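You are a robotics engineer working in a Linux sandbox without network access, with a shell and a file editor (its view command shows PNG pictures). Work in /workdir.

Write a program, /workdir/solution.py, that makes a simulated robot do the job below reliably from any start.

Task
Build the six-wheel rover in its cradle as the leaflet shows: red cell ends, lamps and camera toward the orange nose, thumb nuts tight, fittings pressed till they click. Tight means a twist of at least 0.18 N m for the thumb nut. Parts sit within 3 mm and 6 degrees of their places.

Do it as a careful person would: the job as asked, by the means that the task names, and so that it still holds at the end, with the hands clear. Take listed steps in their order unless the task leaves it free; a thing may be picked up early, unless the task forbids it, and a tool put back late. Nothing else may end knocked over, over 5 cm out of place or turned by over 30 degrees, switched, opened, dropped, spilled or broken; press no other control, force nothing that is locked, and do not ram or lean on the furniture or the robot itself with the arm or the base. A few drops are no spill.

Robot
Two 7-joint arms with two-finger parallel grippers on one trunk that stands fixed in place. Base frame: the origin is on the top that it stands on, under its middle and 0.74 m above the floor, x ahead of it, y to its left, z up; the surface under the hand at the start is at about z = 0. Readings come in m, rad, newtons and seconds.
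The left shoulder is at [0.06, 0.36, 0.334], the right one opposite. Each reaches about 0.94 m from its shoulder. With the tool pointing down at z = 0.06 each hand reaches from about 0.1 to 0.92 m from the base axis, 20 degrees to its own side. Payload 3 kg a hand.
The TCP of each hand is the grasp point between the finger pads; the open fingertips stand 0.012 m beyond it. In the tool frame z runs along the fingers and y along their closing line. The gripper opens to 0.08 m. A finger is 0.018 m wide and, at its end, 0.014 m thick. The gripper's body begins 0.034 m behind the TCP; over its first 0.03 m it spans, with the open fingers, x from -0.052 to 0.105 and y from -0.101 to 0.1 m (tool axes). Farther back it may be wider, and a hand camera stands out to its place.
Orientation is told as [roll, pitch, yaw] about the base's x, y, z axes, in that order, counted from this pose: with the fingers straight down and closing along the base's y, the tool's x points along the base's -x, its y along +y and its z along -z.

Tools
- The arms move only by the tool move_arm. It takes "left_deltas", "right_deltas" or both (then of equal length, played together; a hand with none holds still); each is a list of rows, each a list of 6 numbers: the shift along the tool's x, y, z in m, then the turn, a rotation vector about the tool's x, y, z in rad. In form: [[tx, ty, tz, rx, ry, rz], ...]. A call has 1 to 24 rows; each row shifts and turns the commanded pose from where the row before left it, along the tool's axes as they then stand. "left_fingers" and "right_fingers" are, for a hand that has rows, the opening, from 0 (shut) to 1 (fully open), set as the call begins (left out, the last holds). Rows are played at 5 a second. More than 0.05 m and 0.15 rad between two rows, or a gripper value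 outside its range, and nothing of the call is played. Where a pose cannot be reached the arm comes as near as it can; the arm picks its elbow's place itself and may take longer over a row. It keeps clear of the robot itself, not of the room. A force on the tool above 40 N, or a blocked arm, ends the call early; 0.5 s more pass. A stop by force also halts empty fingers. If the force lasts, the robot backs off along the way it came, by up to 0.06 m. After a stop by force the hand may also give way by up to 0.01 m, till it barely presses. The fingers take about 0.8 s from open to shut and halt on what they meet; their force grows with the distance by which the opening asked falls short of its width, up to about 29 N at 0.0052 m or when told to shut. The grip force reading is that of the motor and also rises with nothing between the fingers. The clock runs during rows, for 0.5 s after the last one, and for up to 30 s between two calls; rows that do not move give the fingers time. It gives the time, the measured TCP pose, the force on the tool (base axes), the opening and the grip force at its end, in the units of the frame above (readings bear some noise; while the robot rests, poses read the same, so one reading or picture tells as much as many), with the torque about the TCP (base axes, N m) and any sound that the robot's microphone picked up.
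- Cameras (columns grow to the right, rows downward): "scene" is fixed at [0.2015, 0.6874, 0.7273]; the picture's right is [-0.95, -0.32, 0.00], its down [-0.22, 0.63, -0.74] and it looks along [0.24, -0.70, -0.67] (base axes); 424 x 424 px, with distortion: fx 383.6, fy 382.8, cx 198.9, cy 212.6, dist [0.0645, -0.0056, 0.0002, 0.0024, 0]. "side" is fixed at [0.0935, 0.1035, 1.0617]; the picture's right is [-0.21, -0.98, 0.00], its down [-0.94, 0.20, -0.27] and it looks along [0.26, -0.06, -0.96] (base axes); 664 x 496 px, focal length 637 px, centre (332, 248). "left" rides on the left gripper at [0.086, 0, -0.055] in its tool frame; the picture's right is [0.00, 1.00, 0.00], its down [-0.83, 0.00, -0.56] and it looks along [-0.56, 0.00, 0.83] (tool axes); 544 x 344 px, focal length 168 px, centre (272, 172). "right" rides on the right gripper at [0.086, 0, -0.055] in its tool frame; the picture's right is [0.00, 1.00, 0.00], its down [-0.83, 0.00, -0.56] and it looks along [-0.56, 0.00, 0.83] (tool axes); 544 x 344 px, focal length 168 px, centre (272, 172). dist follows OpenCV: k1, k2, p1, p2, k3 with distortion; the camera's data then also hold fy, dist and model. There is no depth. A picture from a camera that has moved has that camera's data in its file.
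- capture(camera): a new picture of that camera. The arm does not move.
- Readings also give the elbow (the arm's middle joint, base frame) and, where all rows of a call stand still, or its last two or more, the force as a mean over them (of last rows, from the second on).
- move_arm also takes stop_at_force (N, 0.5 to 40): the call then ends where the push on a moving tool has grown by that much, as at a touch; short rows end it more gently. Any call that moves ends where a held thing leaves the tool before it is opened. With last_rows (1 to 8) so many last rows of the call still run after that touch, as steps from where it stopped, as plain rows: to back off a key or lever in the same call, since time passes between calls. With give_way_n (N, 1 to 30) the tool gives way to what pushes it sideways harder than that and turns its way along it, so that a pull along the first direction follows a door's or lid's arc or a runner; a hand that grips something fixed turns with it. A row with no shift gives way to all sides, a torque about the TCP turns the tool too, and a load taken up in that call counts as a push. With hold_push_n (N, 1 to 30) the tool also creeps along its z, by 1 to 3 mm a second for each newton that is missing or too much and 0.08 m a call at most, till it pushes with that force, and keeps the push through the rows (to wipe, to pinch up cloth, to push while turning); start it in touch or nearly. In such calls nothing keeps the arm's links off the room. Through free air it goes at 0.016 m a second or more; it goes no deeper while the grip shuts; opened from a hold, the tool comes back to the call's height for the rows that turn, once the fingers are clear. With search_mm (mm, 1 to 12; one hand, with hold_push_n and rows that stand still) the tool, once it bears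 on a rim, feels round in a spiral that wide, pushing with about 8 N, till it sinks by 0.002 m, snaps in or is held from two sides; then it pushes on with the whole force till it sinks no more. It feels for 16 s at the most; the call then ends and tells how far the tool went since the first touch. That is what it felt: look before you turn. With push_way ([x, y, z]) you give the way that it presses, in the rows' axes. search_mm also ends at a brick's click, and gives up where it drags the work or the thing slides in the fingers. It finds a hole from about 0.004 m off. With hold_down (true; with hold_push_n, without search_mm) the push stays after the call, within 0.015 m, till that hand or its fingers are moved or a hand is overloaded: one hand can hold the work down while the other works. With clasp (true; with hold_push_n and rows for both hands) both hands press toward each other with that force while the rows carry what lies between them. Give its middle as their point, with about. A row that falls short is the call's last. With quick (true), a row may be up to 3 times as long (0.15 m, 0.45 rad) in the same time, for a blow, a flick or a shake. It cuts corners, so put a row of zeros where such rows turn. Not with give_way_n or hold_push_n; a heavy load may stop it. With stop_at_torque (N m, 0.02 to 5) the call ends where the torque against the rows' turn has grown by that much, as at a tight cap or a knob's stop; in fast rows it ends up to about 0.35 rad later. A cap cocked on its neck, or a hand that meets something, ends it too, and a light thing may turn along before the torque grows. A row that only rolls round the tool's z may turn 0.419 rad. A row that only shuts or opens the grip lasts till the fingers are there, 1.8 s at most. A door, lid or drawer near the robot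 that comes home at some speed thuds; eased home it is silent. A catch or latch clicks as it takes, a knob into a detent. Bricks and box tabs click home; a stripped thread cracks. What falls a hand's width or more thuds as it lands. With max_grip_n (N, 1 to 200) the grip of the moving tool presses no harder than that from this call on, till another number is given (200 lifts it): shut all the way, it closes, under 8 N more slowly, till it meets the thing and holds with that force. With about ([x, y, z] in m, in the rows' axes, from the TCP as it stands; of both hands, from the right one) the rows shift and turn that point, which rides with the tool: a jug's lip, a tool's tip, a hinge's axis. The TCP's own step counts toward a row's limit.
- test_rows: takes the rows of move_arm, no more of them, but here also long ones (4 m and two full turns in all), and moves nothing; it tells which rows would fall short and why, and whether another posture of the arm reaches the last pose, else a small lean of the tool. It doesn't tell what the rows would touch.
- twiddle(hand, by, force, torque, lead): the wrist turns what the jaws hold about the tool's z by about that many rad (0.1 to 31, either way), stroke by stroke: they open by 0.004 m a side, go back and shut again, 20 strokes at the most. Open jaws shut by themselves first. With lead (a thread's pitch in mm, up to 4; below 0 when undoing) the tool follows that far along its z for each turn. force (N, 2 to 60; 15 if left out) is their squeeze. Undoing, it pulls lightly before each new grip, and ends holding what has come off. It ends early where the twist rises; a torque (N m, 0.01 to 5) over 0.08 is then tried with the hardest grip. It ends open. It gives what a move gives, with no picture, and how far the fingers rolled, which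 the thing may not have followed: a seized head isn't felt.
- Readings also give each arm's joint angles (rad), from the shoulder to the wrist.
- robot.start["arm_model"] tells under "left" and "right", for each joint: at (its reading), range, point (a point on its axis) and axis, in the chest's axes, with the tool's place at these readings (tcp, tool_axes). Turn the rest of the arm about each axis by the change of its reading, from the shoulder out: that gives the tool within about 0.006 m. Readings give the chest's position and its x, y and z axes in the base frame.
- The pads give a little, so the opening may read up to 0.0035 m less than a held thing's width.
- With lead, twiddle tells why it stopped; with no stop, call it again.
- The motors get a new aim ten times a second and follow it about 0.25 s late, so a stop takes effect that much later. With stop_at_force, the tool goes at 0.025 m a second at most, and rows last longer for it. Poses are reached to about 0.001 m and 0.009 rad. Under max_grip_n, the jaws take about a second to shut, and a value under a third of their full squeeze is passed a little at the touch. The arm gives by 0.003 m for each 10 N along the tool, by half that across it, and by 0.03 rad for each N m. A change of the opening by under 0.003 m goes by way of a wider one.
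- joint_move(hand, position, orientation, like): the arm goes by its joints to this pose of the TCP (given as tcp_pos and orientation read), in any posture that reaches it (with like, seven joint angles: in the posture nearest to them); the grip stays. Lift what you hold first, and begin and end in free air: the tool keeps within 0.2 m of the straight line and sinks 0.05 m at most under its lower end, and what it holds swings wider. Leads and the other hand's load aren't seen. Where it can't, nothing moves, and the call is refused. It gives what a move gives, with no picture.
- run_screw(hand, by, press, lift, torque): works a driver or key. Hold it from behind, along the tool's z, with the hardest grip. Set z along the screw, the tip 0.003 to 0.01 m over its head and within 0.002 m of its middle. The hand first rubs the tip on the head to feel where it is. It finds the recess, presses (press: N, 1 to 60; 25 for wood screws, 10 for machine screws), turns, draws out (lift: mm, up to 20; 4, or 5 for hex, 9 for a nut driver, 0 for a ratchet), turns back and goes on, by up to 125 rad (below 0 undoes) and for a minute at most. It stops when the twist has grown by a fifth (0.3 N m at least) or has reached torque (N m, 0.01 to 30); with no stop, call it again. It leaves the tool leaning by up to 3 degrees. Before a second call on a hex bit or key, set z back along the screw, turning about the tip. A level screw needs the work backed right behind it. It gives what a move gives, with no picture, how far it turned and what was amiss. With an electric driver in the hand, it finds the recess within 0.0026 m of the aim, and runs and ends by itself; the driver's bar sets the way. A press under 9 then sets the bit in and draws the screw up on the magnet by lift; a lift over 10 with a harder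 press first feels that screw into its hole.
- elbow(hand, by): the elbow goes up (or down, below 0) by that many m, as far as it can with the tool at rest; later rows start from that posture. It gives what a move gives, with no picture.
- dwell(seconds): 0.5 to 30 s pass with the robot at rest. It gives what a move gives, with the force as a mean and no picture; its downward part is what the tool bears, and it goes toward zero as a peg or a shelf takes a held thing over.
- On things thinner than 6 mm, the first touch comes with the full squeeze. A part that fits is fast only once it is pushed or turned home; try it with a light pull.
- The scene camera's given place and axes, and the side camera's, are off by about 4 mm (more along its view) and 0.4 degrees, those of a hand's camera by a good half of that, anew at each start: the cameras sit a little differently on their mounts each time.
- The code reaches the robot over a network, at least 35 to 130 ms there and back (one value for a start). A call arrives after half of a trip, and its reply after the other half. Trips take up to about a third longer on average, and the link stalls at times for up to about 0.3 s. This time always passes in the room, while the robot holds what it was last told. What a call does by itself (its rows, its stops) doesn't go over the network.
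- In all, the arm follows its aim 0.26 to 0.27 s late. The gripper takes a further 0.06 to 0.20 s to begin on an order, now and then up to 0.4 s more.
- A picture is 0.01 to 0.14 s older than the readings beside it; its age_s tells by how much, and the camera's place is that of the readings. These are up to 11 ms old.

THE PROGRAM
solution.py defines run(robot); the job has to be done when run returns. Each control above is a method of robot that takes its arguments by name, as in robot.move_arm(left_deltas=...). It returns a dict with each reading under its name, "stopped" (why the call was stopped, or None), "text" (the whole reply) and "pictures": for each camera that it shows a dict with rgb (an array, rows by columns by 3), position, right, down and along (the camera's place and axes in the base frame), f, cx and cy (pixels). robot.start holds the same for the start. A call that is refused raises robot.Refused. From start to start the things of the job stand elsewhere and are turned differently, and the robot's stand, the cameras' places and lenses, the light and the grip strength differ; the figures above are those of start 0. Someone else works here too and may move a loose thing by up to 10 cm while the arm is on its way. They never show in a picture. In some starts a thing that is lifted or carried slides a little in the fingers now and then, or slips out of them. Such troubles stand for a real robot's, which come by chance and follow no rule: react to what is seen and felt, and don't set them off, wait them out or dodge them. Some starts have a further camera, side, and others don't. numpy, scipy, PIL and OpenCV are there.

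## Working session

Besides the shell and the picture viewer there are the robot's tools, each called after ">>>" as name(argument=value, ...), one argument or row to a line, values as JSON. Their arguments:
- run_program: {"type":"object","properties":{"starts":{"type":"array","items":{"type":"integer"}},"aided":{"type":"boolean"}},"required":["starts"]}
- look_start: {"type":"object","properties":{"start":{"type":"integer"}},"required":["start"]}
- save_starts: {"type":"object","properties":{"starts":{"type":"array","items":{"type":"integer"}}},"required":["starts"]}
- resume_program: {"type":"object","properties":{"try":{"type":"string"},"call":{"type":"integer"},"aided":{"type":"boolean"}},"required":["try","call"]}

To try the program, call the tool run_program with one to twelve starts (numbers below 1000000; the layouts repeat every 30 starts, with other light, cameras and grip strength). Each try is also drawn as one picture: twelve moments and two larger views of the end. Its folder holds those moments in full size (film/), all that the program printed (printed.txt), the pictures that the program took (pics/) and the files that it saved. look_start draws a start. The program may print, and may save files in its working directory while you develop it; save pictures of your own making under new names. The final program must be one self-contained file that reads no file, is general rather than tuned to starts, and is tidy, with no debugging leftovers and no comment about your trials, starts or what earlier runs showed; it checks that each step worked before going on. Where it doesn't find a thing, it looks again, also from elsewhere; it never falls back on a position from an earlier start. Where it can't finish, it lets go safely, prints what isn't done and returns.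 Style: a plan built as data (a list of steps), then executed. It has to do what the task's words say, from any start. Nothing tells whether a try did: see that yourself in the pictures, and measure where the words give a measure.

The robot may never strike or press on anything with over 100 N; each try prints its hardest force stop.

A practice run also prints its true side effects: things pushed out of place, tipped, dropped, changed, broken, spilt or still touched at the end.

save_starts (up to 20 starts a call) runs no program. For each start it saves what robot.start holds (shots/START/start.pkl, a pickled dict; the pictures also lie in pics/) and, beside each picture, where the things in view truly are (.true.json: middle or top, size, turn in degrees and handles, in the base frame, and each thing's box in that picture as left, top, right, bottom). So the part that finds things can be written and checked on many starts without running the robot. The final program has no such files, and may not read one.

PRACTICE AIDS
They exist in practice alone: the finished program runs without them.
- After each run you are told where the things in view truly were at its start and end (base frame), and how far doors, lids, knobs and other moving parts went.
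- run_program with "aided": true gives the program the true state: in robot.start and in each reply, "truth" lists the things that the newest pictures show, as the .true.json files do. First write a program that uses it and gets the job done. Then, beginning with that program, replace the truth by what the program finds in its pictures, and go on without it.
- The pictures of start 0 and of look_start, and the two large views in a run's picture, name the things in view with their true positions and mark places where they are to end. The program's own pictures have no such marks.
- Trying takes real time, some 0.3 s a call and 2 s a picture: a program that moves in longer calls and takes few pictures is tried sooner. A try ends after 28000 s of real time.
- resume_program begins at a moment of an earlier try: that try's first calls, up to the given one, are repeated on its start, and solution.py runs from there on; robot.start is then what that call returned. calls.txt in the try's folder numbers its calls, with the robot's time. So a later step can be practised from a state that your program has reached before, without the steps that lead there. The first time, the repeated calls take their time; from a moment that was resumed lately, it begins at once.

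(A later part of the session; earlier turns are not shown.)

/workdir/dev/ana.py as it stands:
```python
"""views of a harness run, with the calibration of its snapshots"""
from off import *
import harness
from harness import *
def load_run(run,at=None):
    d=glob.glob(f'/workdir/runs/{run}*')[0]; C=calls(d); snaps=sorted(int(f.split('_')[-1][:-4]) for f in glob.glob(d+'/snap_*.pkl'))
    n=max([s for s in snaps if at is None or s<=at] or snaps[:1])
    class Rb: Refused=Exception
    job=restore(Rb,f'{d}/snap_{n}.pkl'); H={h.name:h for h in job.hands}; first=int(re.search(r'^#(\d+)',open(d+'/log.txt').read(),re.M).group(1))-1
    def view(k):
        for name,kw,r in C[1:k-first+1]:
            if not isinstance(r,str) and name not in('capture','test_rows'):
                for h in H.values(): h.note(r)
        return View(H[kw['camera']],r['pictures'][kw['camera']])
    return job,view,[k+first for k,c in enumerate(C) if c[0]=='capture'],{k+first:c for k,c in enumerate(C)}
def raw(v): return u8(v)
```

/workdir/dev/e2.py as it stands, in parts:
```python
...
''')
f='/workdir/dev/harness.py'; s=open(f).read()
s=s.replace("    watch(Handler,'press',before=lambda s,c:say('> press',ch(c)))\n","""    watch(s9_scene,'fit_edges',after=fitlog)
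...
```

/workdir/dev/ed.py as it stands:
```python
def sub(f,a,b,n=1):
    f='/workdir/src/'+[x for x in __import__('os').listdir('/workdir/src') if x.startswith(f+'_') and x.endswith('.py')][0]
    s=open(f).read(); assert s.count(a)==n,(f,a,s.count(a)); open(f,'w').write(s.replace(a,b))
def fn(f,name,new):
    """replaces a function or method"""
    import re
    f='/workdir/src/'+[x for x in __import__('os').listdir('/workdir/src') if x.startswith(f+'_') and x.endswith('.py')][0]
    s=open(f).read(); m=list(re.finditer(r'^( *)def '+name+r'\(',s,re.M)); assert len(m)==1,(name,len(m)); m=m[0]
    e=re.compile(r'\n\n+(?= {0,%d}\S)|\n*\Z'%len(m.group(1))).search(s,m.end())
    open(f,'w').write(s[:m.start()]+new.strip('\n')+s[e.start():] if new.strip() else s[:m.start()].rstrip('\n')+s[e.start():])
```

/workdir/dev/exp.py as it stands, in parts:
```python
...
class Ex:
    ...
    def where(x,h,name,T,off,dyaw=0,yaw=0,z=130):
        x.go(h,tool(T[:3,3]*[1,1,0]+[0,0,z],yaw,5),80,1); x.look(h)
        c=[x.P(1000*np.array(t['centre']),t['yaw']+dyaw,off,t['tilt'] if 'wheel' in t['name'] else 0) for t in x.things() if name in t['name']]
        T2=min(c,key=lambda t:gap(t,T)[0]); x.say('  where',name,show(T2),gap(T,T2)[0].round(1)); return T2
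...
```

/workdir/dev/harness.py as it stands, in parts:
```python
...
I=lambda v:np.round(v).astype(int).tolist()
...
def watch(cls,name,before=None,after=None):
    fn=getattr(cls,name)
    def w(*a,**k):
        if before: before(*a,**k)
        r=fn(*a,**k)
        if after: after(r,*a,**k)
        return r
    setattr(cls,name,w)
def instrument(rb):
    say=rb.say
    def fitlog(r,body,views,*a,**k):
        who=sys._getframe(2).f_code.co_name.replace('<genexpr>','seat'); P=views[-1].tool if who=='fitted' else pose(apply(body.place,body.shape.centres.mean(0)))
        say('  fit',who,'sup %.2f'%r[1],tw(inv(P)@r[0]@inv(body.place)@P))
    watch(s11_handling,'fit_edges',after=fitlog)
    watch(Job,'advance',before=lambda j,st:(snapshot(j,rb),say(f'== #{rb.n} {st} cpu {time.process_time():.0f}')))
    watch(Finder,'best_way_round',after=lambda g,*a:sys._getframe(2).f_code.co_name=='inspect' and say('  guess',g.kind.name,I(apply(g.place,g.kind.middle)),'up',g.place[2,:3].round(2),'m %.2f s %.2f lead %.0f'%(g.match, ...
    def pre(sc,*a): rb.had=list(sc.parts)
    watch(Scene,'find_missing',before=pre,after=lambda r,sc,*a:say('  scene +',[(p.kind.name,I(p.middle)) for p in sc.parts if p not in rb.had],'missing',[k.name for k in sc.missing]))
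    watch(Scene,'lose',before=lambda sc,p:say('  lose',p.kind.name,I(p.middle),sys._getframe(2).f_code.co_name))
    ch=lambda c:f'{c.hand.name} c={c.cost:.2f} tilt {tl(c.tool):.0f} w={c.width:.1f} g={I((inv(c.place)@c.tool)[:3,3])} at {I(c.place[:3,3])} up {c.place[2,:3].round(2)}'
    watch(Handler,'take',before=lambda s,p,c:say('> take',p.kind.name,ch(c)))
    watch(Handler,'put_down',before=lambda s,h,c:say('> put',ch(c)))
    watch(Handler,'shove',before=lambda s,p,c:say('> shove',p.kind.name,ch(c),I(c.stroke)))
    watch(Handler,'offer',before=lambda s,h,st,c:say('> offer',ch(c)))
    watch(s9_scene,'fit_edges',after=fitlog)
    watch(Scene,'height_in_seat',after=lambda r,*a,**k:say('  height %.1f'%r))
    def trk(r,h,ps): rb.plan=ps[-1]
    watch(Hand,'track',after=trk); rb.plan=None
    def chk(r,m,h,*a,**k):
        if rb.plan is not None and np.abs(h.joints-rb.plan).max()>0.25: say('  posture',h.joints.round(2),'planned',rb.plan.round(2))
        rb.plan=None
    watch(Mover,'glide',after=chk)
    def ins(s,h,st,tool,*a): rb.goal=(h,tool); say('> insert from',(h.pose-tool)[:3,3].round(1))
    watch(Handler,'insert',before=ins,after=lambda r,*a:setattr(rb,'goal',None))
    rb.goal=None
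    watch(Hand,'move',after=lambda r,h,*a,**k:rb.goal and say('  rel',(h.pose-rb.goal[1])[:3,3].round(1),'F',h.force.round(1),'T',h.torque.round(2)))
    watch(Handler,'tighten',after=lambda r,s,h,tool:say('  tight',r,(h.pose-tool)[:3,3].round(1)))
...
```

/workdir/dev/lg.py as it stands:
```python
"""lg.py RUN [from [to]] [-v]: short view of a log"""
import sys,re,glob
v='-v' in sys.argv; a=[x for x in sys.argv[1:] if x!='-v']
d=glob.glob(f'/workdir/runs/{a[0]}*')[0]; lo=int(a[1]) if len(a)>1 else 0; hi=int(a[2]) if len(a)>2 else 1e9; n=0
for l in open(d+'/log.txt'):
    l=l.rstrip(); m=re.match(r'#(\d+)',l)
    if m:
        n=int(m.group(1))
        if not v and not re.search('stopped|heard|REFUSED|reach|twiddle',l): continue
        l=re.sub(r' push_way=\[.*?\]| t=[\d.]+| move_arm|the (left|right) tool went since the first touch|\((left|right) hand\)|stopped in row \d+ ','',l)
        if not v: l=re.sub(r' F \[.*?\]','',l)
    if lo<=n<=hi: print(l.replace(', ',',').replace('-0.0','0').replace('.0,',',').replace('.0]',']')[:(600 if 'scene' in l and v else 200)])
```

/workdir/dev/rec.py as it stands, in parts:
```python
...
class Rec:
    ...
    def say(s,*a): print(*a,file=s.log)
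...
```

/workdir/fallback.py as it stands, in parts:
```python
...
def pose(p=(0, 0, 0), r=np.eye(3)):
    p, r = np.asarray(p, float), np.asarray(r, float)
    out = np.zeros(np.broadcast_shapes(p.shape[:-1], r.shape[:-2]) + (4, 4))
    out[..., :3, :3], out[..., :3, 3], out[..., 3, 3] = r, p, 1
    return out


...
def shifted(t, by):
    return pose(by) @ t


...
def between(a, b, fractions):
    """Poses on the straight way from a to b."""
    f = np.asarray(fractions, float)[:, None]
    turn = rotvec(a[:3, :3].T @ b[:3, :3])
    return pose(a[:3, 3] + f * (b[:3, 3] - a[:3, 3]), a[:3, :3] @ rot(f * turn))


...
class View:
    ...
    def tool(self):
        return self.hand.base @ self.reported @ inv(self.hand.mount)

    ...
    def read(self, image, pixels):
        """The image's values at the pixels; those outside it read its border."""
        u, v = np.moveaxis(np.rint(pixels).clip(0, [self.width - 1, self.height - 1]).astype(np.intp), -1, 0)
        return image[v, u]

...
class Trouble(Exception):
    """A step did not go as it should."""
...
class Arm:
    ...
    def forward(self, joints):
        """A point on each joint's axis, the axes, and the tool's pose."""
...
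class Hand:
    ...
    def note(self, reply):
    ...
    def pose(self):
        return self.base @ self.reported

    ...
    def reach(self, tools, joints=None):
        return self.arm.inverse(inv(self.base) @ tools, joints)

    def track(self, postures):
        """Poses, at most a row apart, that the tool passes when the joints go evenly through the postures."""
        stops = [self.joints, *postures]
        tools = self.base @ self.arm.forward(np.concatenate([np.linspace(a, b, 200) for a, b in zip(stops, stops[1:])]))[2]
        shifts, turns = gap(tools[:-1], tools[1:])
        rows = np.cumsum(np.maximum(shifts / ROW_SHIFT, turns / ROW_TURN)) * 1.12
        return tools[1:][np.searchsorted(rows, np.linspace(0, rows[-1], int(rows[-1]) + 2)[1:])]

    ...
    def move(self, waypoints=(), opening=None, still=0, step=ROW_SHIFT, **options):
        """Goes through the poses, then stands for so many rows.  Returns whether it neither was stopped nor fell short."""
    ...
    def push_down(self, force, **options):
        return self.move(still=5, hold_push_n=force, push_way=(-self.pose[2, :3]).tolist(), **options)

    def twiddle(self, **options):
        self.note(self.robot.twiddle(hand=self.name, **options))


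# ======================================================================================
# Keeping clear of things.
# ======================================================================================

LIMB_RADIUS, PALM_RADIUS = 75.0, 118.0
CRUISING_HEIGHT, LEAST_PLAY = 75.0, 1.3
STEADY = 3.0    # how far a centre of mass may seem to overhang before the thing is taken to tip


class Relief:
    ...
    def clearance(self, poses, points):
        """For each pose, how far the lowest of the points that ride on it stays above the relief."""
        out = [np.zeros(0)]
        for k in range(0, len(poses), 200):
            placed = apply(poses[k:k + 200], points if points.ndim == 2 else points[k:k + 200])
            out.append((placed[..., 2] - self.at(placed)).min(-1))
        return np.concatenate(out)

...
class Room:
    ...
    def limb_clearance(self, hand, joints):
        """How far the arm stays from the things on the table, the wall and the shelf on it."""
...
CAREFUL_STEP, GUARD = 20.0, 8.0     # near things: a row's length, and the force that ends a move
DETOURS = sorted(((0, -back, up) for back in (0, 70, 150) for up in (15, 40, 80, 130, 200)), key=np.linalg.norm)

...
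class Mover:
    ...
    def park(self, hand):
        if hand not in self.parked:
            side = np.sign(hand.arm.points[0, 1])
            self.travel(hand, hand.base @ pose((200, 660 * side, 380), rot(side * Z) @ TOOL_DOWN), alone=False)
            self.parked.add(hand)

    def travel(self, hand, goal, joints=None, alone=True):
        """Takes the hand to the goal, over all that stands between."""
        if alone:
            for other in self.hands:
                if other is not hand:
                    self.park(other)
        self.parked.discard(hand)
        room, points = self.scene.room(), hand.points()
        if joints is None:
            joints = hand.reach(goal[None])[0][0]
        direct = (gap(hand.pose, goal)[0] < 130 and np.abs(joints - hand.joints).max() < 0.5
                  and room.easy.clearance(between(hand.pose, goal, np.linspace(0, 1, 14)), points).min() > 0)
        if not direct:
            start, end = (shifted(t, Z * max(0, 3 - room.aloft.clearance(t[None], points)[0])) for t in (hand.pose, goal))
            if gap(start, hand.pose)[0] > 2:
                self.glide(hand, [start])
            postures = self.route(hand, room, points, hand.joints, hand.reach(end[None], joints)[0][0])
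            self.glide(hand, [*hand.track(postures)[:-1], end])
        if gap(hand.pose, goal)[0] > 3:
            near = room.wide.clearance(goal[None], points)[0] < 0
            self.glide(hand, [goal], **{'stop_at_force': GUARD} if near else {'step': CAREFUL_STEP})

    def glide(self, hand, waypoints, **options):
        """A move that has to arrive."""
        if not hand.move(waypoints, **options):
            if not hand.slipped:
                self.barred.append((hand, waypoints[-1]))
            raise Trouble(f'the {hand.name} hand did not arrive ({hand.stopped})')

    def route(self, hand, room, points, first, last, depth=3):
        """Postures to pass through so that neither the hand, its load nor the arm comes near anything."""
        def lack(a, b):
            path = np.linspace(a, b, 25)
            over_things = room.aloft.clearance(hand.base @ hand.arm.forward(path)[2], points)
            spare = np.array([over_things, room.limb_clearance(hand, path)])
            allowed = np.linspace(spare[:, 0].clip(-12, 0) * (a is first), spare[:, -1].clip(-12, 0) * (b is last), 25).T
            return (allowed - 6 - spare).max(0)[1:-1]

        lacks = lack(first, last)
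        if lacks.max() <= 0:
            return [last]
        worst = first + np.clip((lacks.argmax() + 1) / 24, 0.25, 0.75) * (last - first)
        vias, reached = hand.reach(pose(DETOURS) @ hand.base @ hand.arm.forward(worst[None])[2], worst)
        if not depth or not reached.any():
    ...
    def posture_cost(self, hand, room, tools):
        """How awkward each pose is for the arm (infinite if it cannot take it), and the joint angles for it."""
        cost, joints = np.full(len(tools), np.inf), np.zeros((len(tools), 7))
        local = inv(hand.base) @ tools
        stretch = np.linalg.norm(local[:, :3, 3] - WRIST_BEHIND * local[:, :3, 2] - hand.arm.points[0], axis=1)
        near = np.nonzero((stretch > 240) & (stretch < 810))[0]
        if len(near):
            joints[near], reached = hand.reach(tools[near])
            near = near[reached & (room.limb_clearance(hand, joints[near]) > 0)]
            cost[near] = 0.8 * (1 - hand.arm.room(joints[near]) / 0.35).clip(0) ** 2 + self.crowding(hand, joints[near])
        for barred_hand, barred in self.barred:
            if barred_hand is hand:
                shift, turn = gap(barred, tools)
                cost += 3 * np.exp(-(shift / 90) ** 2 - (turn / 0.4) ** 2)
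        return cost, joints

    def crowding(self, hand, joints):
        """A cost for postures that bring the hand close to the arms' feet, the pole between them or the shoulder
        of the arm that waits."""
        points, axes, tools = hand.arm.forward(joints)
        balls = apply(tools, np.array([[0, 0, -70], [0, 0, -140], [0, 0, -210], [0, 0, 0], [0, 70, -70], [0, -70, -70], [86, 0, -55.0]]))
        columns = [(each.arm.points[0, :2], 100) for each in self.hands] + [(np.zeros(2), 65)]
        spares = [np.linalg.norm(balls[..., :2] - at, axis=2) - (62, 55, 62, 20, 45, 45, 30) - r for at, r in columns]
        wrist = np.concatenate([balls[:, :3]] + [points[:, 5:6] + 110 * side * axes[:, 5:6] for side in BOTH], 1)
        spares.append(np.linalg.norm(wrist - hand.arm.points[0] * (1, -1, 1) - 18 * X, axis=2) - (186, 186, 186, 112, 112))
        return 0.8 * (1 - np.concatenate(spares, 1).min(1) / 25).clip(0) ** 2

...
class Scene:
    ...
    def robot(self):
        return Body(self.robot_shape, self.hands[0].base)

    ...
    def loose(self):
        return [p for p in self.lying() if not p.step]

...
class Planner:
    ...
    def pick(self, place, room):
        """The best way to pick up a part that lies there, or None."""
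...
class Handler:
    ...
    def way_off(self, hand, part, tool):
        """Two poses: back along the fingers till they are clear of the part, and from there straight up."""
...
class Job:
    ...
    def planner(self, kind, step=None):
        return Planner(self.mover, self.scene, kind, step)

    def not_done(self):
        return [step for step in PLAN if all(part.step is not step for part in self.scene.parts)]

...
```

```bash
cd /workdir/dev; cat > e3.py <<'E'
from ed import *
sub('s4','''    def twiddle(self, **options):
        self.note(self.robot.twiddle(hand=self.name, **options))
''','''    def twiddle(self, **options):
        self.note(self.robot.twiddle(hand=self.name, **options))

    def swing(self, joints):
        """Goes by the joints; for free air only.  Returns whether the robot took the order."""
        goal = self.arm.forward(joints[None])[2][0]
        try:
            self.note(self.robot.joint_move(hand=self.name, position=(goal[:3, 3] / 1000).tolist(), like=joints.tolist(),
                                            orientation=Rotation.from_matrix(goal[:3, :3] @ TOOL_DOWN).as_euler('xyz').tolist()))
        except self.robot.Refused:
            return False
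        return True
''')
fn('s4','track','')
sub('s6','''            postures = self.route(hand, room, points, hand.joints, hand.reach(end[None], joints)[0][0])
            self.glide(hand, [*hand.track(postures)[:-1], end])
''','''            try:
                for posture in self.route(hand, room, points, hand.joints, hand.reach(end[None], joints)[0][0]):
                    self.swing(hand, posture)
            except Trouble:
                if not hand.slipped:
                    self.barred.append((hand, goal))
                raise
''')
fn('s6','glide','''
    def glide(self, hand, waypoints, **options):
        """A move that has to arrive."""
        if not hand.move(waypoints, **options):
            raise Trouble(f'the {hand.name} hand did not arrive ({hand.stopped})')

    def swing(self, hand, joints):
        """Moves the joints evenly.  Left to itself, the robot picks another way where that one strays from the straight
        line or nears its body; so such a move is halved, and its crowded stretch goes by the tool's poses."""
        path = np.linspace(hand.joints, joints, 15)
        tools = hand.base @ hand.arm.forward(path)[2]
        off_line = tools[:, :3, 3] - np.linspace(tools[0, :3, 3], tools[-1, :3, 3], 15)
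        crowded = self.spare_room(hand, path).min() < 12
        if np.linalg.norm(off_line, axis=1).max() > 140 or off_line[:, 2].min() < -35 or (crowded and np.ptp(path[:, :4], axis=0).max() > 0.4):
            self.swing(hand, path[7])
            self.swing(hand, joints)
        elif crowded or not hand.swing(joints):
            self.glide(hand, tools[2::4 if gap(tools[0], tools[-1])[1] < 1 else 2])
        elif hand.stopped:
            raise Trouble(f'the {hand.name} hand was stopped ({hand.stopped})')
''')
fn('s6','travel','''
    def travel(self, hand, goal, joints=None, alone=True):
        """Takes the hand to the goal, over all that stands between."""
        if alone:
            for other in self.hands:
                if other is not hand:
                    self.park(other)
        self.parked.discard(hand)
        try:
            self.cross_over(hand, goal, hand.reach(goal[None])[0][0] if joints is None else joints)
        except Trouble:
            if not hand.slipped:
                self.barred.append((hand, goal))
            raise

    def cross_over(self, hand, goal, joints):
        room, points = self.scene.room(), hand.points()
        direct = (gap(hand.pose, goal)[0] < 130 and np.abs(joints - hand.joints).max() < 0.5
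                  and room.easy.clearance(between(hand.pose, goal, np.linspace(0, 1, 14)), points).min() > 0)
        if not direct:
            start, end = (shifted(t, Z * max(0, 3 - room.aloft.clearance(t[None], points)[0])) for t in (hand.pose, goal))
            if gap(start, hand.pose)[0] > 2:
                self.glide(hand, [start])
            for posture in self.route(hand, room, points, hand.joints, hand.reach(end[None], joints)[0][0]):
                self.swing(hand, posture)
        if gap(hand.pose, goal)[0] > 4:
            near = room.wide.clearance(goal[None], points)[0] < 0
            self.glide(hand, [goal], **{'stop_at_force': GUARD} if near else {'step': CAREFUL_STEP})
''')
sub('s6','''self.crowding(hand, joints[near])''','''0.8 * (1 - self.spare_room(hand, joints[near]) / 25).clip(0) ** 2''')
sub('s6','''    def crowding(self, hand, joints):
        """A cost for postures that bring the hand close to the arms' feet, the pole between them or the shoulder
        of the arm that waits."""''','''    def spare_room(self, hand, joints):
        """How far the hand stays from the arms' feet, the pole between them and the shoulder of the arm that waits."""''')
sub('s6','return 0.8 * (1 - np.concatenate(spares, 1).min(1) / 25).clip(0) ** 2','return np.concatenate(spares, 1).min(1)')
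sub('s6','spare = np.array([over_things, room.limb_clearance(hand, path)])','spare = np.array([over_things, room.limb_clearance(hand, path), self.spare_room(hand, path) - 8])')
sub('s6',"DETOURS = sorted(((0, -back, up) for back in (0, 70, 150) for up in (15, 40, 80, 130, 200)), key=np.linalg.norm)","DETOURS = sorted(((0, ahead, up) for ahead in (0, 60, -70, 130, -150) for up in (15, 40, 80, 130, 200)), key=np.linalg.norm)")
f='/workdir/dev/harness.py'; s=open(f).read()
a=s.index("    def trk("); b=s.index("    watch(Mover,'glide',after=chk)\n")+len("    watch(Mover,'glide',after=chk)\n")
s=s[:a]+"    watch(Mover,'swing',after=lambda r,m,h,q:np.abs(h.joints-q).max()>0.4 and say('  posture',h.joints.round(2),'planned',q.round(2)))\n"+s[b:]
open(f,'w').write(s)
E
python e3.py; cat > t37.py <<'E'
from ana import *
job,view,pics,C=load_run('027_start3',229); L,R=job.hands; sc=job.scene; m=job.mover
st=job.not_done()[0]; part=[p for p in sc.loose() if p.kind is st.kind][0]; pl=job.planner(st.kind,st); c=pl.pick(part.place,sc.room(part))
print(I(part.middle),c.cost,c.hand.name,c.tool.round(2)); h=c.hand; room=sc.room(); pts=h.points()
back,hover=job.handler.way_off(h,part,c.tool)
end=shifted(hover,Z*max(0,3-room.aloft.clearance(hover[None],pts)[0])); q,ok=h.reach(np.array([c.tool,hover,end,h.pose]),c.joints); print(I(hover[:3,3]),I(end[:3,3]),ok,room.limb_clearance(h,q),m.spare_room(h,q),I(h.pose[:3,3]))
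E
python t37.py
```

```text
[-277, 253, 22] 2.294837864345986 left [[  -0.77   -0.01    0.64 -302.22]
 [  -0.34    0.85   -0.4   254.49]
 [  -0.54   -0.52   -0.66   52.74]
 [   0.      0.      0.      1.  ]]
[-316, 263, 90] [-316, 263, 118] [ True  True  True  True] [10.83  2.13  2.13 99.17] [371.67 378.81 378.81 315.94] [-285, 242, 120]
```

```bash
cd /workdir/dev; cat >> t37.py <<'E'
print(h.joints.round(2),q[2].round(2))
path=np.linspace(h.joints,q[2],13); T=h.base@h.arm.forward(path)[2]
print(room.aloft.clearance(T,pts).round(),room.limb_clearance(h,path).round())
print(m.route(h,room,pts,h.joints,q[2]))
E
python t37.py 2>&1 | tail -12 | cut -c1-200
```

```text
  File "/workdir/src/s6_motion.py", line 101, in route
    return self.route(hand, room, points, first, via, depth - 1) + self.route(hand, room, points, via, last, depth - 1)
                                                                   ~~~~~~~~~~^^^^^^^^^^^^^^^^^^^^^^^^^^^^^^^^^^^^^^^^^^
  File "/workdir/src/s6_motion.py", line 101, in route
    return self.route(hand, room, points, first, via, depth - 1) + self.route(hand, room, points, via, last, depth - 1)
                                                                   ~~~~~~~~~~^^^^^^^^^^^^^^^^^^^^^^^^^^^^^^^^^^^^^^^^^^
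  File "/workdir/src/s6_motion.py", line 101, in route
    return self.route(hand, room, points, first, via, depth - 1) + self.route(hand, room, points, via, last, depth - 1)
                                                                   ~~~~~~~~~~^^^^^^^^^^^^^^^^^^^^^^^^^^^^^^^^^^^^^^^^^^
  File "/workdir/src/s6_motion.py", line 94, in route
    raise Trouble(f'there is no free way for the {hand.name} hand')
s4_arm.Trouble: there is no free way for the left hand
```

```bash
cd /workdir/dev; python t37.py 2>/dev/null | tail -3 | cut -c1-200
```

```text
[-316, 263, 90] [-316, 263, 118] [ True  True  True  True] [10.83  2.13  2.13 99.17] [371.67 378.81 378.81 315.94] [-285, 242, 120]
[ 0.16  0.31  0.13  2.42  0.53  0.09 -0.77] [-0.13  0.63  0.1   1.79  0.64  1.33 -1.75]
[ 31.  21.  13.   6.   0.  -6. -10. -10.  -7.  -5.  -3.  -1.   3.] [99. 90. 72. 54. 37. 22. 10.  1. -4. -6. -4. -0.  2.]
```

```bash
cd /workdir/dev; sed -i '$d' t37.py; cat >> t37.py <<'E'
worst=path[7]; vias,ok=h.reach(pose(DETOURS)@h.base@h.arm.forward(worst[None])[2],worst)
for d,v,o in list(zip(DETOURS,vias,ok))[:14:2]:
    for a,b in ((h.joints,v),(v,q[2])):
        p=np.linspace(a,b,13); print(d,o,v.round(1),room.aloft.clearance(h.base@h.arm.forward(p)[2],pts).min().round(),room.limb_clearance(h,p).min().round(),end=' | ') if a is not v else print(room.aloft.clearance(h.base@h.arm.forward(p)[2],pts).round()[6:],room.limb_clearance(h,p).min().round())
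E
python t37.py 2>&1 | tail -7 | cut -c1-200
```

```text
(0, 0, 15) True [ 0.   0.5  0.1  2.1  0.6  0.8 -1.3] 3.0 -7.0 | [5. 4. 3. 2. 2. 2. 3.] -15.0
(0, 60, 15) True [-0.   0.6  0.1  1.8  0.5  0.9 -1.3] 6.0 -41.0 | [4. 3. 2. 2. 2. 2. 3.] -40.0
(0, 60, 40) True [-0.   0.6  0.1  1.8  0.5  1.  -1.2] 21.0 -65.0 | [17. 13. 10.  8.  6.  4.  3.] -65.0
(0, -70, 40) True [ 0.   0.3  0.1  2.3  0.7  0.8 -1.4] 21.0 53.0 | [2. 1. 1. 2. 8. 6. 3.] -11.0
(0, -70, 80) True [ 0.1  0.2  0.   2.3  0.6  0.9 -1.3] 31.0 53.0 | [25. 21. 18. 14. 16.  9.  3.] -25.0
(0, 130, 15) True [-0.   0.8  0.1  1.5  0.5  1.1 -1.2] -63.0 -82.0 | [4. 3. 2. 2. 2. 2. 3.] -82.0
(0, 60, 130) True [ 0.   0.4  0.1  1.8  0.5  1.1 -1.2] 31.0 -75.0 | [62. 51. 40. 30. 21. 12.  3.] -75.0
```

```bash
cd /workdir/dev; cat > e4.py <<'E'
from ed import *
sub('s6','''            near = near[reached & (room.limb_clearance(hand, joints[near]) > 0)]
            cost[near] = 0.8 * (1 - hand.arm.room(joints[near]) / 0.35).clip(0) ** 2 + 0.8 * (1 - self.spare_room(hand, joints[near]) / 25).clip(0) ** 2
''','''            spares = np.array([hand.arm.room(joints[near]) / 0.35, self.spare_room(hand, joints[near]) / 25,
                               room.limb_clearance(hand, joints[near]) / 25])
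            cost[near] = np.where(reached & (spares[2] > 0), 0.8 * ((1 - spares).clip(0) ** 2).sum(0), np.inf)
''')
E
python e4.py; python lg.py 027_start5 330 560 | grep -v "fit \|posture\|guess\|rel \|^==" | sed 's/hold_push_n/hp/; s/stop_at_force/sf/; s/ up \[.*//' | cut -c1-165 | tail -62
```

```text
> insert from [ 0.3  0.3 18.1]
#381 left=2 sf=7.0 -> [349.7,-145.5,93.4] op 23.8 : force
#382 twiddle by=31 force=30 torque=0.25 lead=1.25 -> [349.3,-145.1,90.2] op 37.6 fingers rolled: 19.199 | strokes: 7
#383 twiddle by=31 force=30 torque=0.25 lead=1.25 -> [349.4,-144.7,88.7] op 37.9 fingers rolled: 15.708 | strokes: 6
#384 twiddle by=31 force=30 torque=0.25 lead=1.25 -> [349.4,-145.5,88] op 37.9 fingers rolled: 3.194 | strokes: 4 | stopped: the twist at the wrist rose to the torqu
  tight True [ 0.6 -1.2 46. ]
  height 0.6
!! Done: step 7,thumb nut at x = 96 mm.
> take thumb nut left c=1.47 tilt 1 w=24.2 g=[0,0,20] at [-375,229,0]
> offer left c=0.03 tilt 0 w=24.2 g=[0,0,20] at [-97,0,67]
> insert from [ 0.2 -0.7 17.8]
#409 left=2 sf=7.0 -> [350.3,48.2,98.3] op 24.3 : force
#410 left=5 hp=10.0 search_mm=4 -> [349.8,47.5,93.2] op 24.3 : [0005,0002,0] | : it sank and bears again,or is held from two sides; the commanded pose is now the mea
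#411 twiddle by=31 force=30 torque=0.25 lead=1.25 -> [348.9,46.5,91.6] op 38.2 fingers rolled: 18.5 | strokes: 7
#412 twiddle by=31 force=30 torque=0.25 lead=1.25 -> [349.2,47.1,90.8] op 38.0 fingers rolled: 15.708 | strokes: 6
#413 twiddle by=31 force=30 torque=0.25 lead=1.25 -> [349.1,46.8,90] op 37.7 fingers rolled: 3.63 | strokes: 4 | stopped: the twist at the wrist rose to the torque a
  tight True [ 1.6 -1.9 48.5]
  height 0.8
!! Done: step 7,thumb nut at x = -96 mm.
> take canister left c=0.10 tilt 0 w=24.6 g=[0,0,34] at [39,-120,10]
> offer left c=0.00 tilt 0 w=24.6 g=[1,0,34] at [59,-28,67]
> insert from [ 0.2  0.  14.6]
#432 left=2 sf=7.0 -> [322.9,-109.2,101.1] op 23.8 : force
  height 0
!! Done: step 8,canister at x = 60 mm.
> take solar panel right c=0.21 tilt 8 w=55.4 g=[-1,0,20] at [389,157,7]
> offer right c=0.13 tilt 10 w=55.4 g=[0,0,20] at [-1,0,89]
> insert from [-0.5 -0.  13.8]
#455 right=2 sf=7.0 -> [350,-45.7,117] op 55.4 : force
#456 right=5 hp=20.0 search_mm=4 -> [350.1,-47.9,109.2] op 55.4 : [0002,0021,008] | heard: snap | : it sank and bears again,or is held from two sides; the commanded 
  height 3.1
  height 1.3
!! Done: step 8,solar panel at x = 0 mm.
> take dish right c=0.09 tilt 10 w=42.4 g=[0,0,33] at [369,63,10]
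> offer right c=0.07 tilt 10 w=42.4 g=[0,0,33] at [-64,27,67]
> insert from [ 0.2 -0.4 13.1]
#482 right=2 sf=7.0 -> [376.2,13.2,108.8] op 40.8 : force
#483 right=5 hp=20.0 search_mm=4 -> [378.8,15.8,100.8] op 40.4 : [0.0024,0.0025,0078] | heard: snap | : it sank and bears again,or is held from two sides; the comman
  height inf
  height 1.2
!! Done: step 9,dish at x = -64 mm.
> take whip right c=0.60 tilt 0 w=4.0 g=[0,0,60] at [-221,146,10]
> offer right c=0.31 tilt 0 w=4.0 g=[0,0,59] at [-65,-30,67]
> insert from [ 0.6 -0.4 13.9]
#506 right=2 sf=7.0 -> [322.2,15.7,134.4] op 3.9 : force
#507 right=5 hp=20.0 search_mm=4 -> [320.2,14.9,125.2] op 3.9 : [002,001,009] | heard: snap | : it sank and bears again,or is held from two sides; the commanded pose
  height 0.2
!! Done: step 9,whip at x = -64 mm.
> take mast right c=0.05 tilt 0 w=11.4 g=[0,0,71] at [180,150,10]
> offer right c=0.01 tilt 0 w=11.4 g=[0,0,72] at [62,29,67]
> insert from [ 1.   0.  13.9]
#529 right=2 sf=7.0 -> [378.1,-110.2,138.6] op 11.4 heard: snap | : force
  height 0.2
!! Done: step 9,mast at x = 62 mm.
> take camera right c=0.77 tilt 10 w=28.0 g=[2,2,21] at [299,231,0]
> offer right c=0.22 tilt 10 w=28.0 g=[2,2,20] at [61,28,148]
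> insert from [-0.5 -0.4 13.6]
#551 right=2 sf=7.0 -> [380.9,-114,177.7] op 23.7 : force
#552 right=5 hp=20.0 search_mm=4 -> [381.4,-110.4,169.8] op 23.7 : [0.0004,0.0032,0078] | heard: snap | : it sank and bears again,or is held from two sides; the comm
  height 1.0
!! Done: step 10,camera at x = 0 mm.
END done 19 troubles 11 t=1269 cpu 92 mem 281
```

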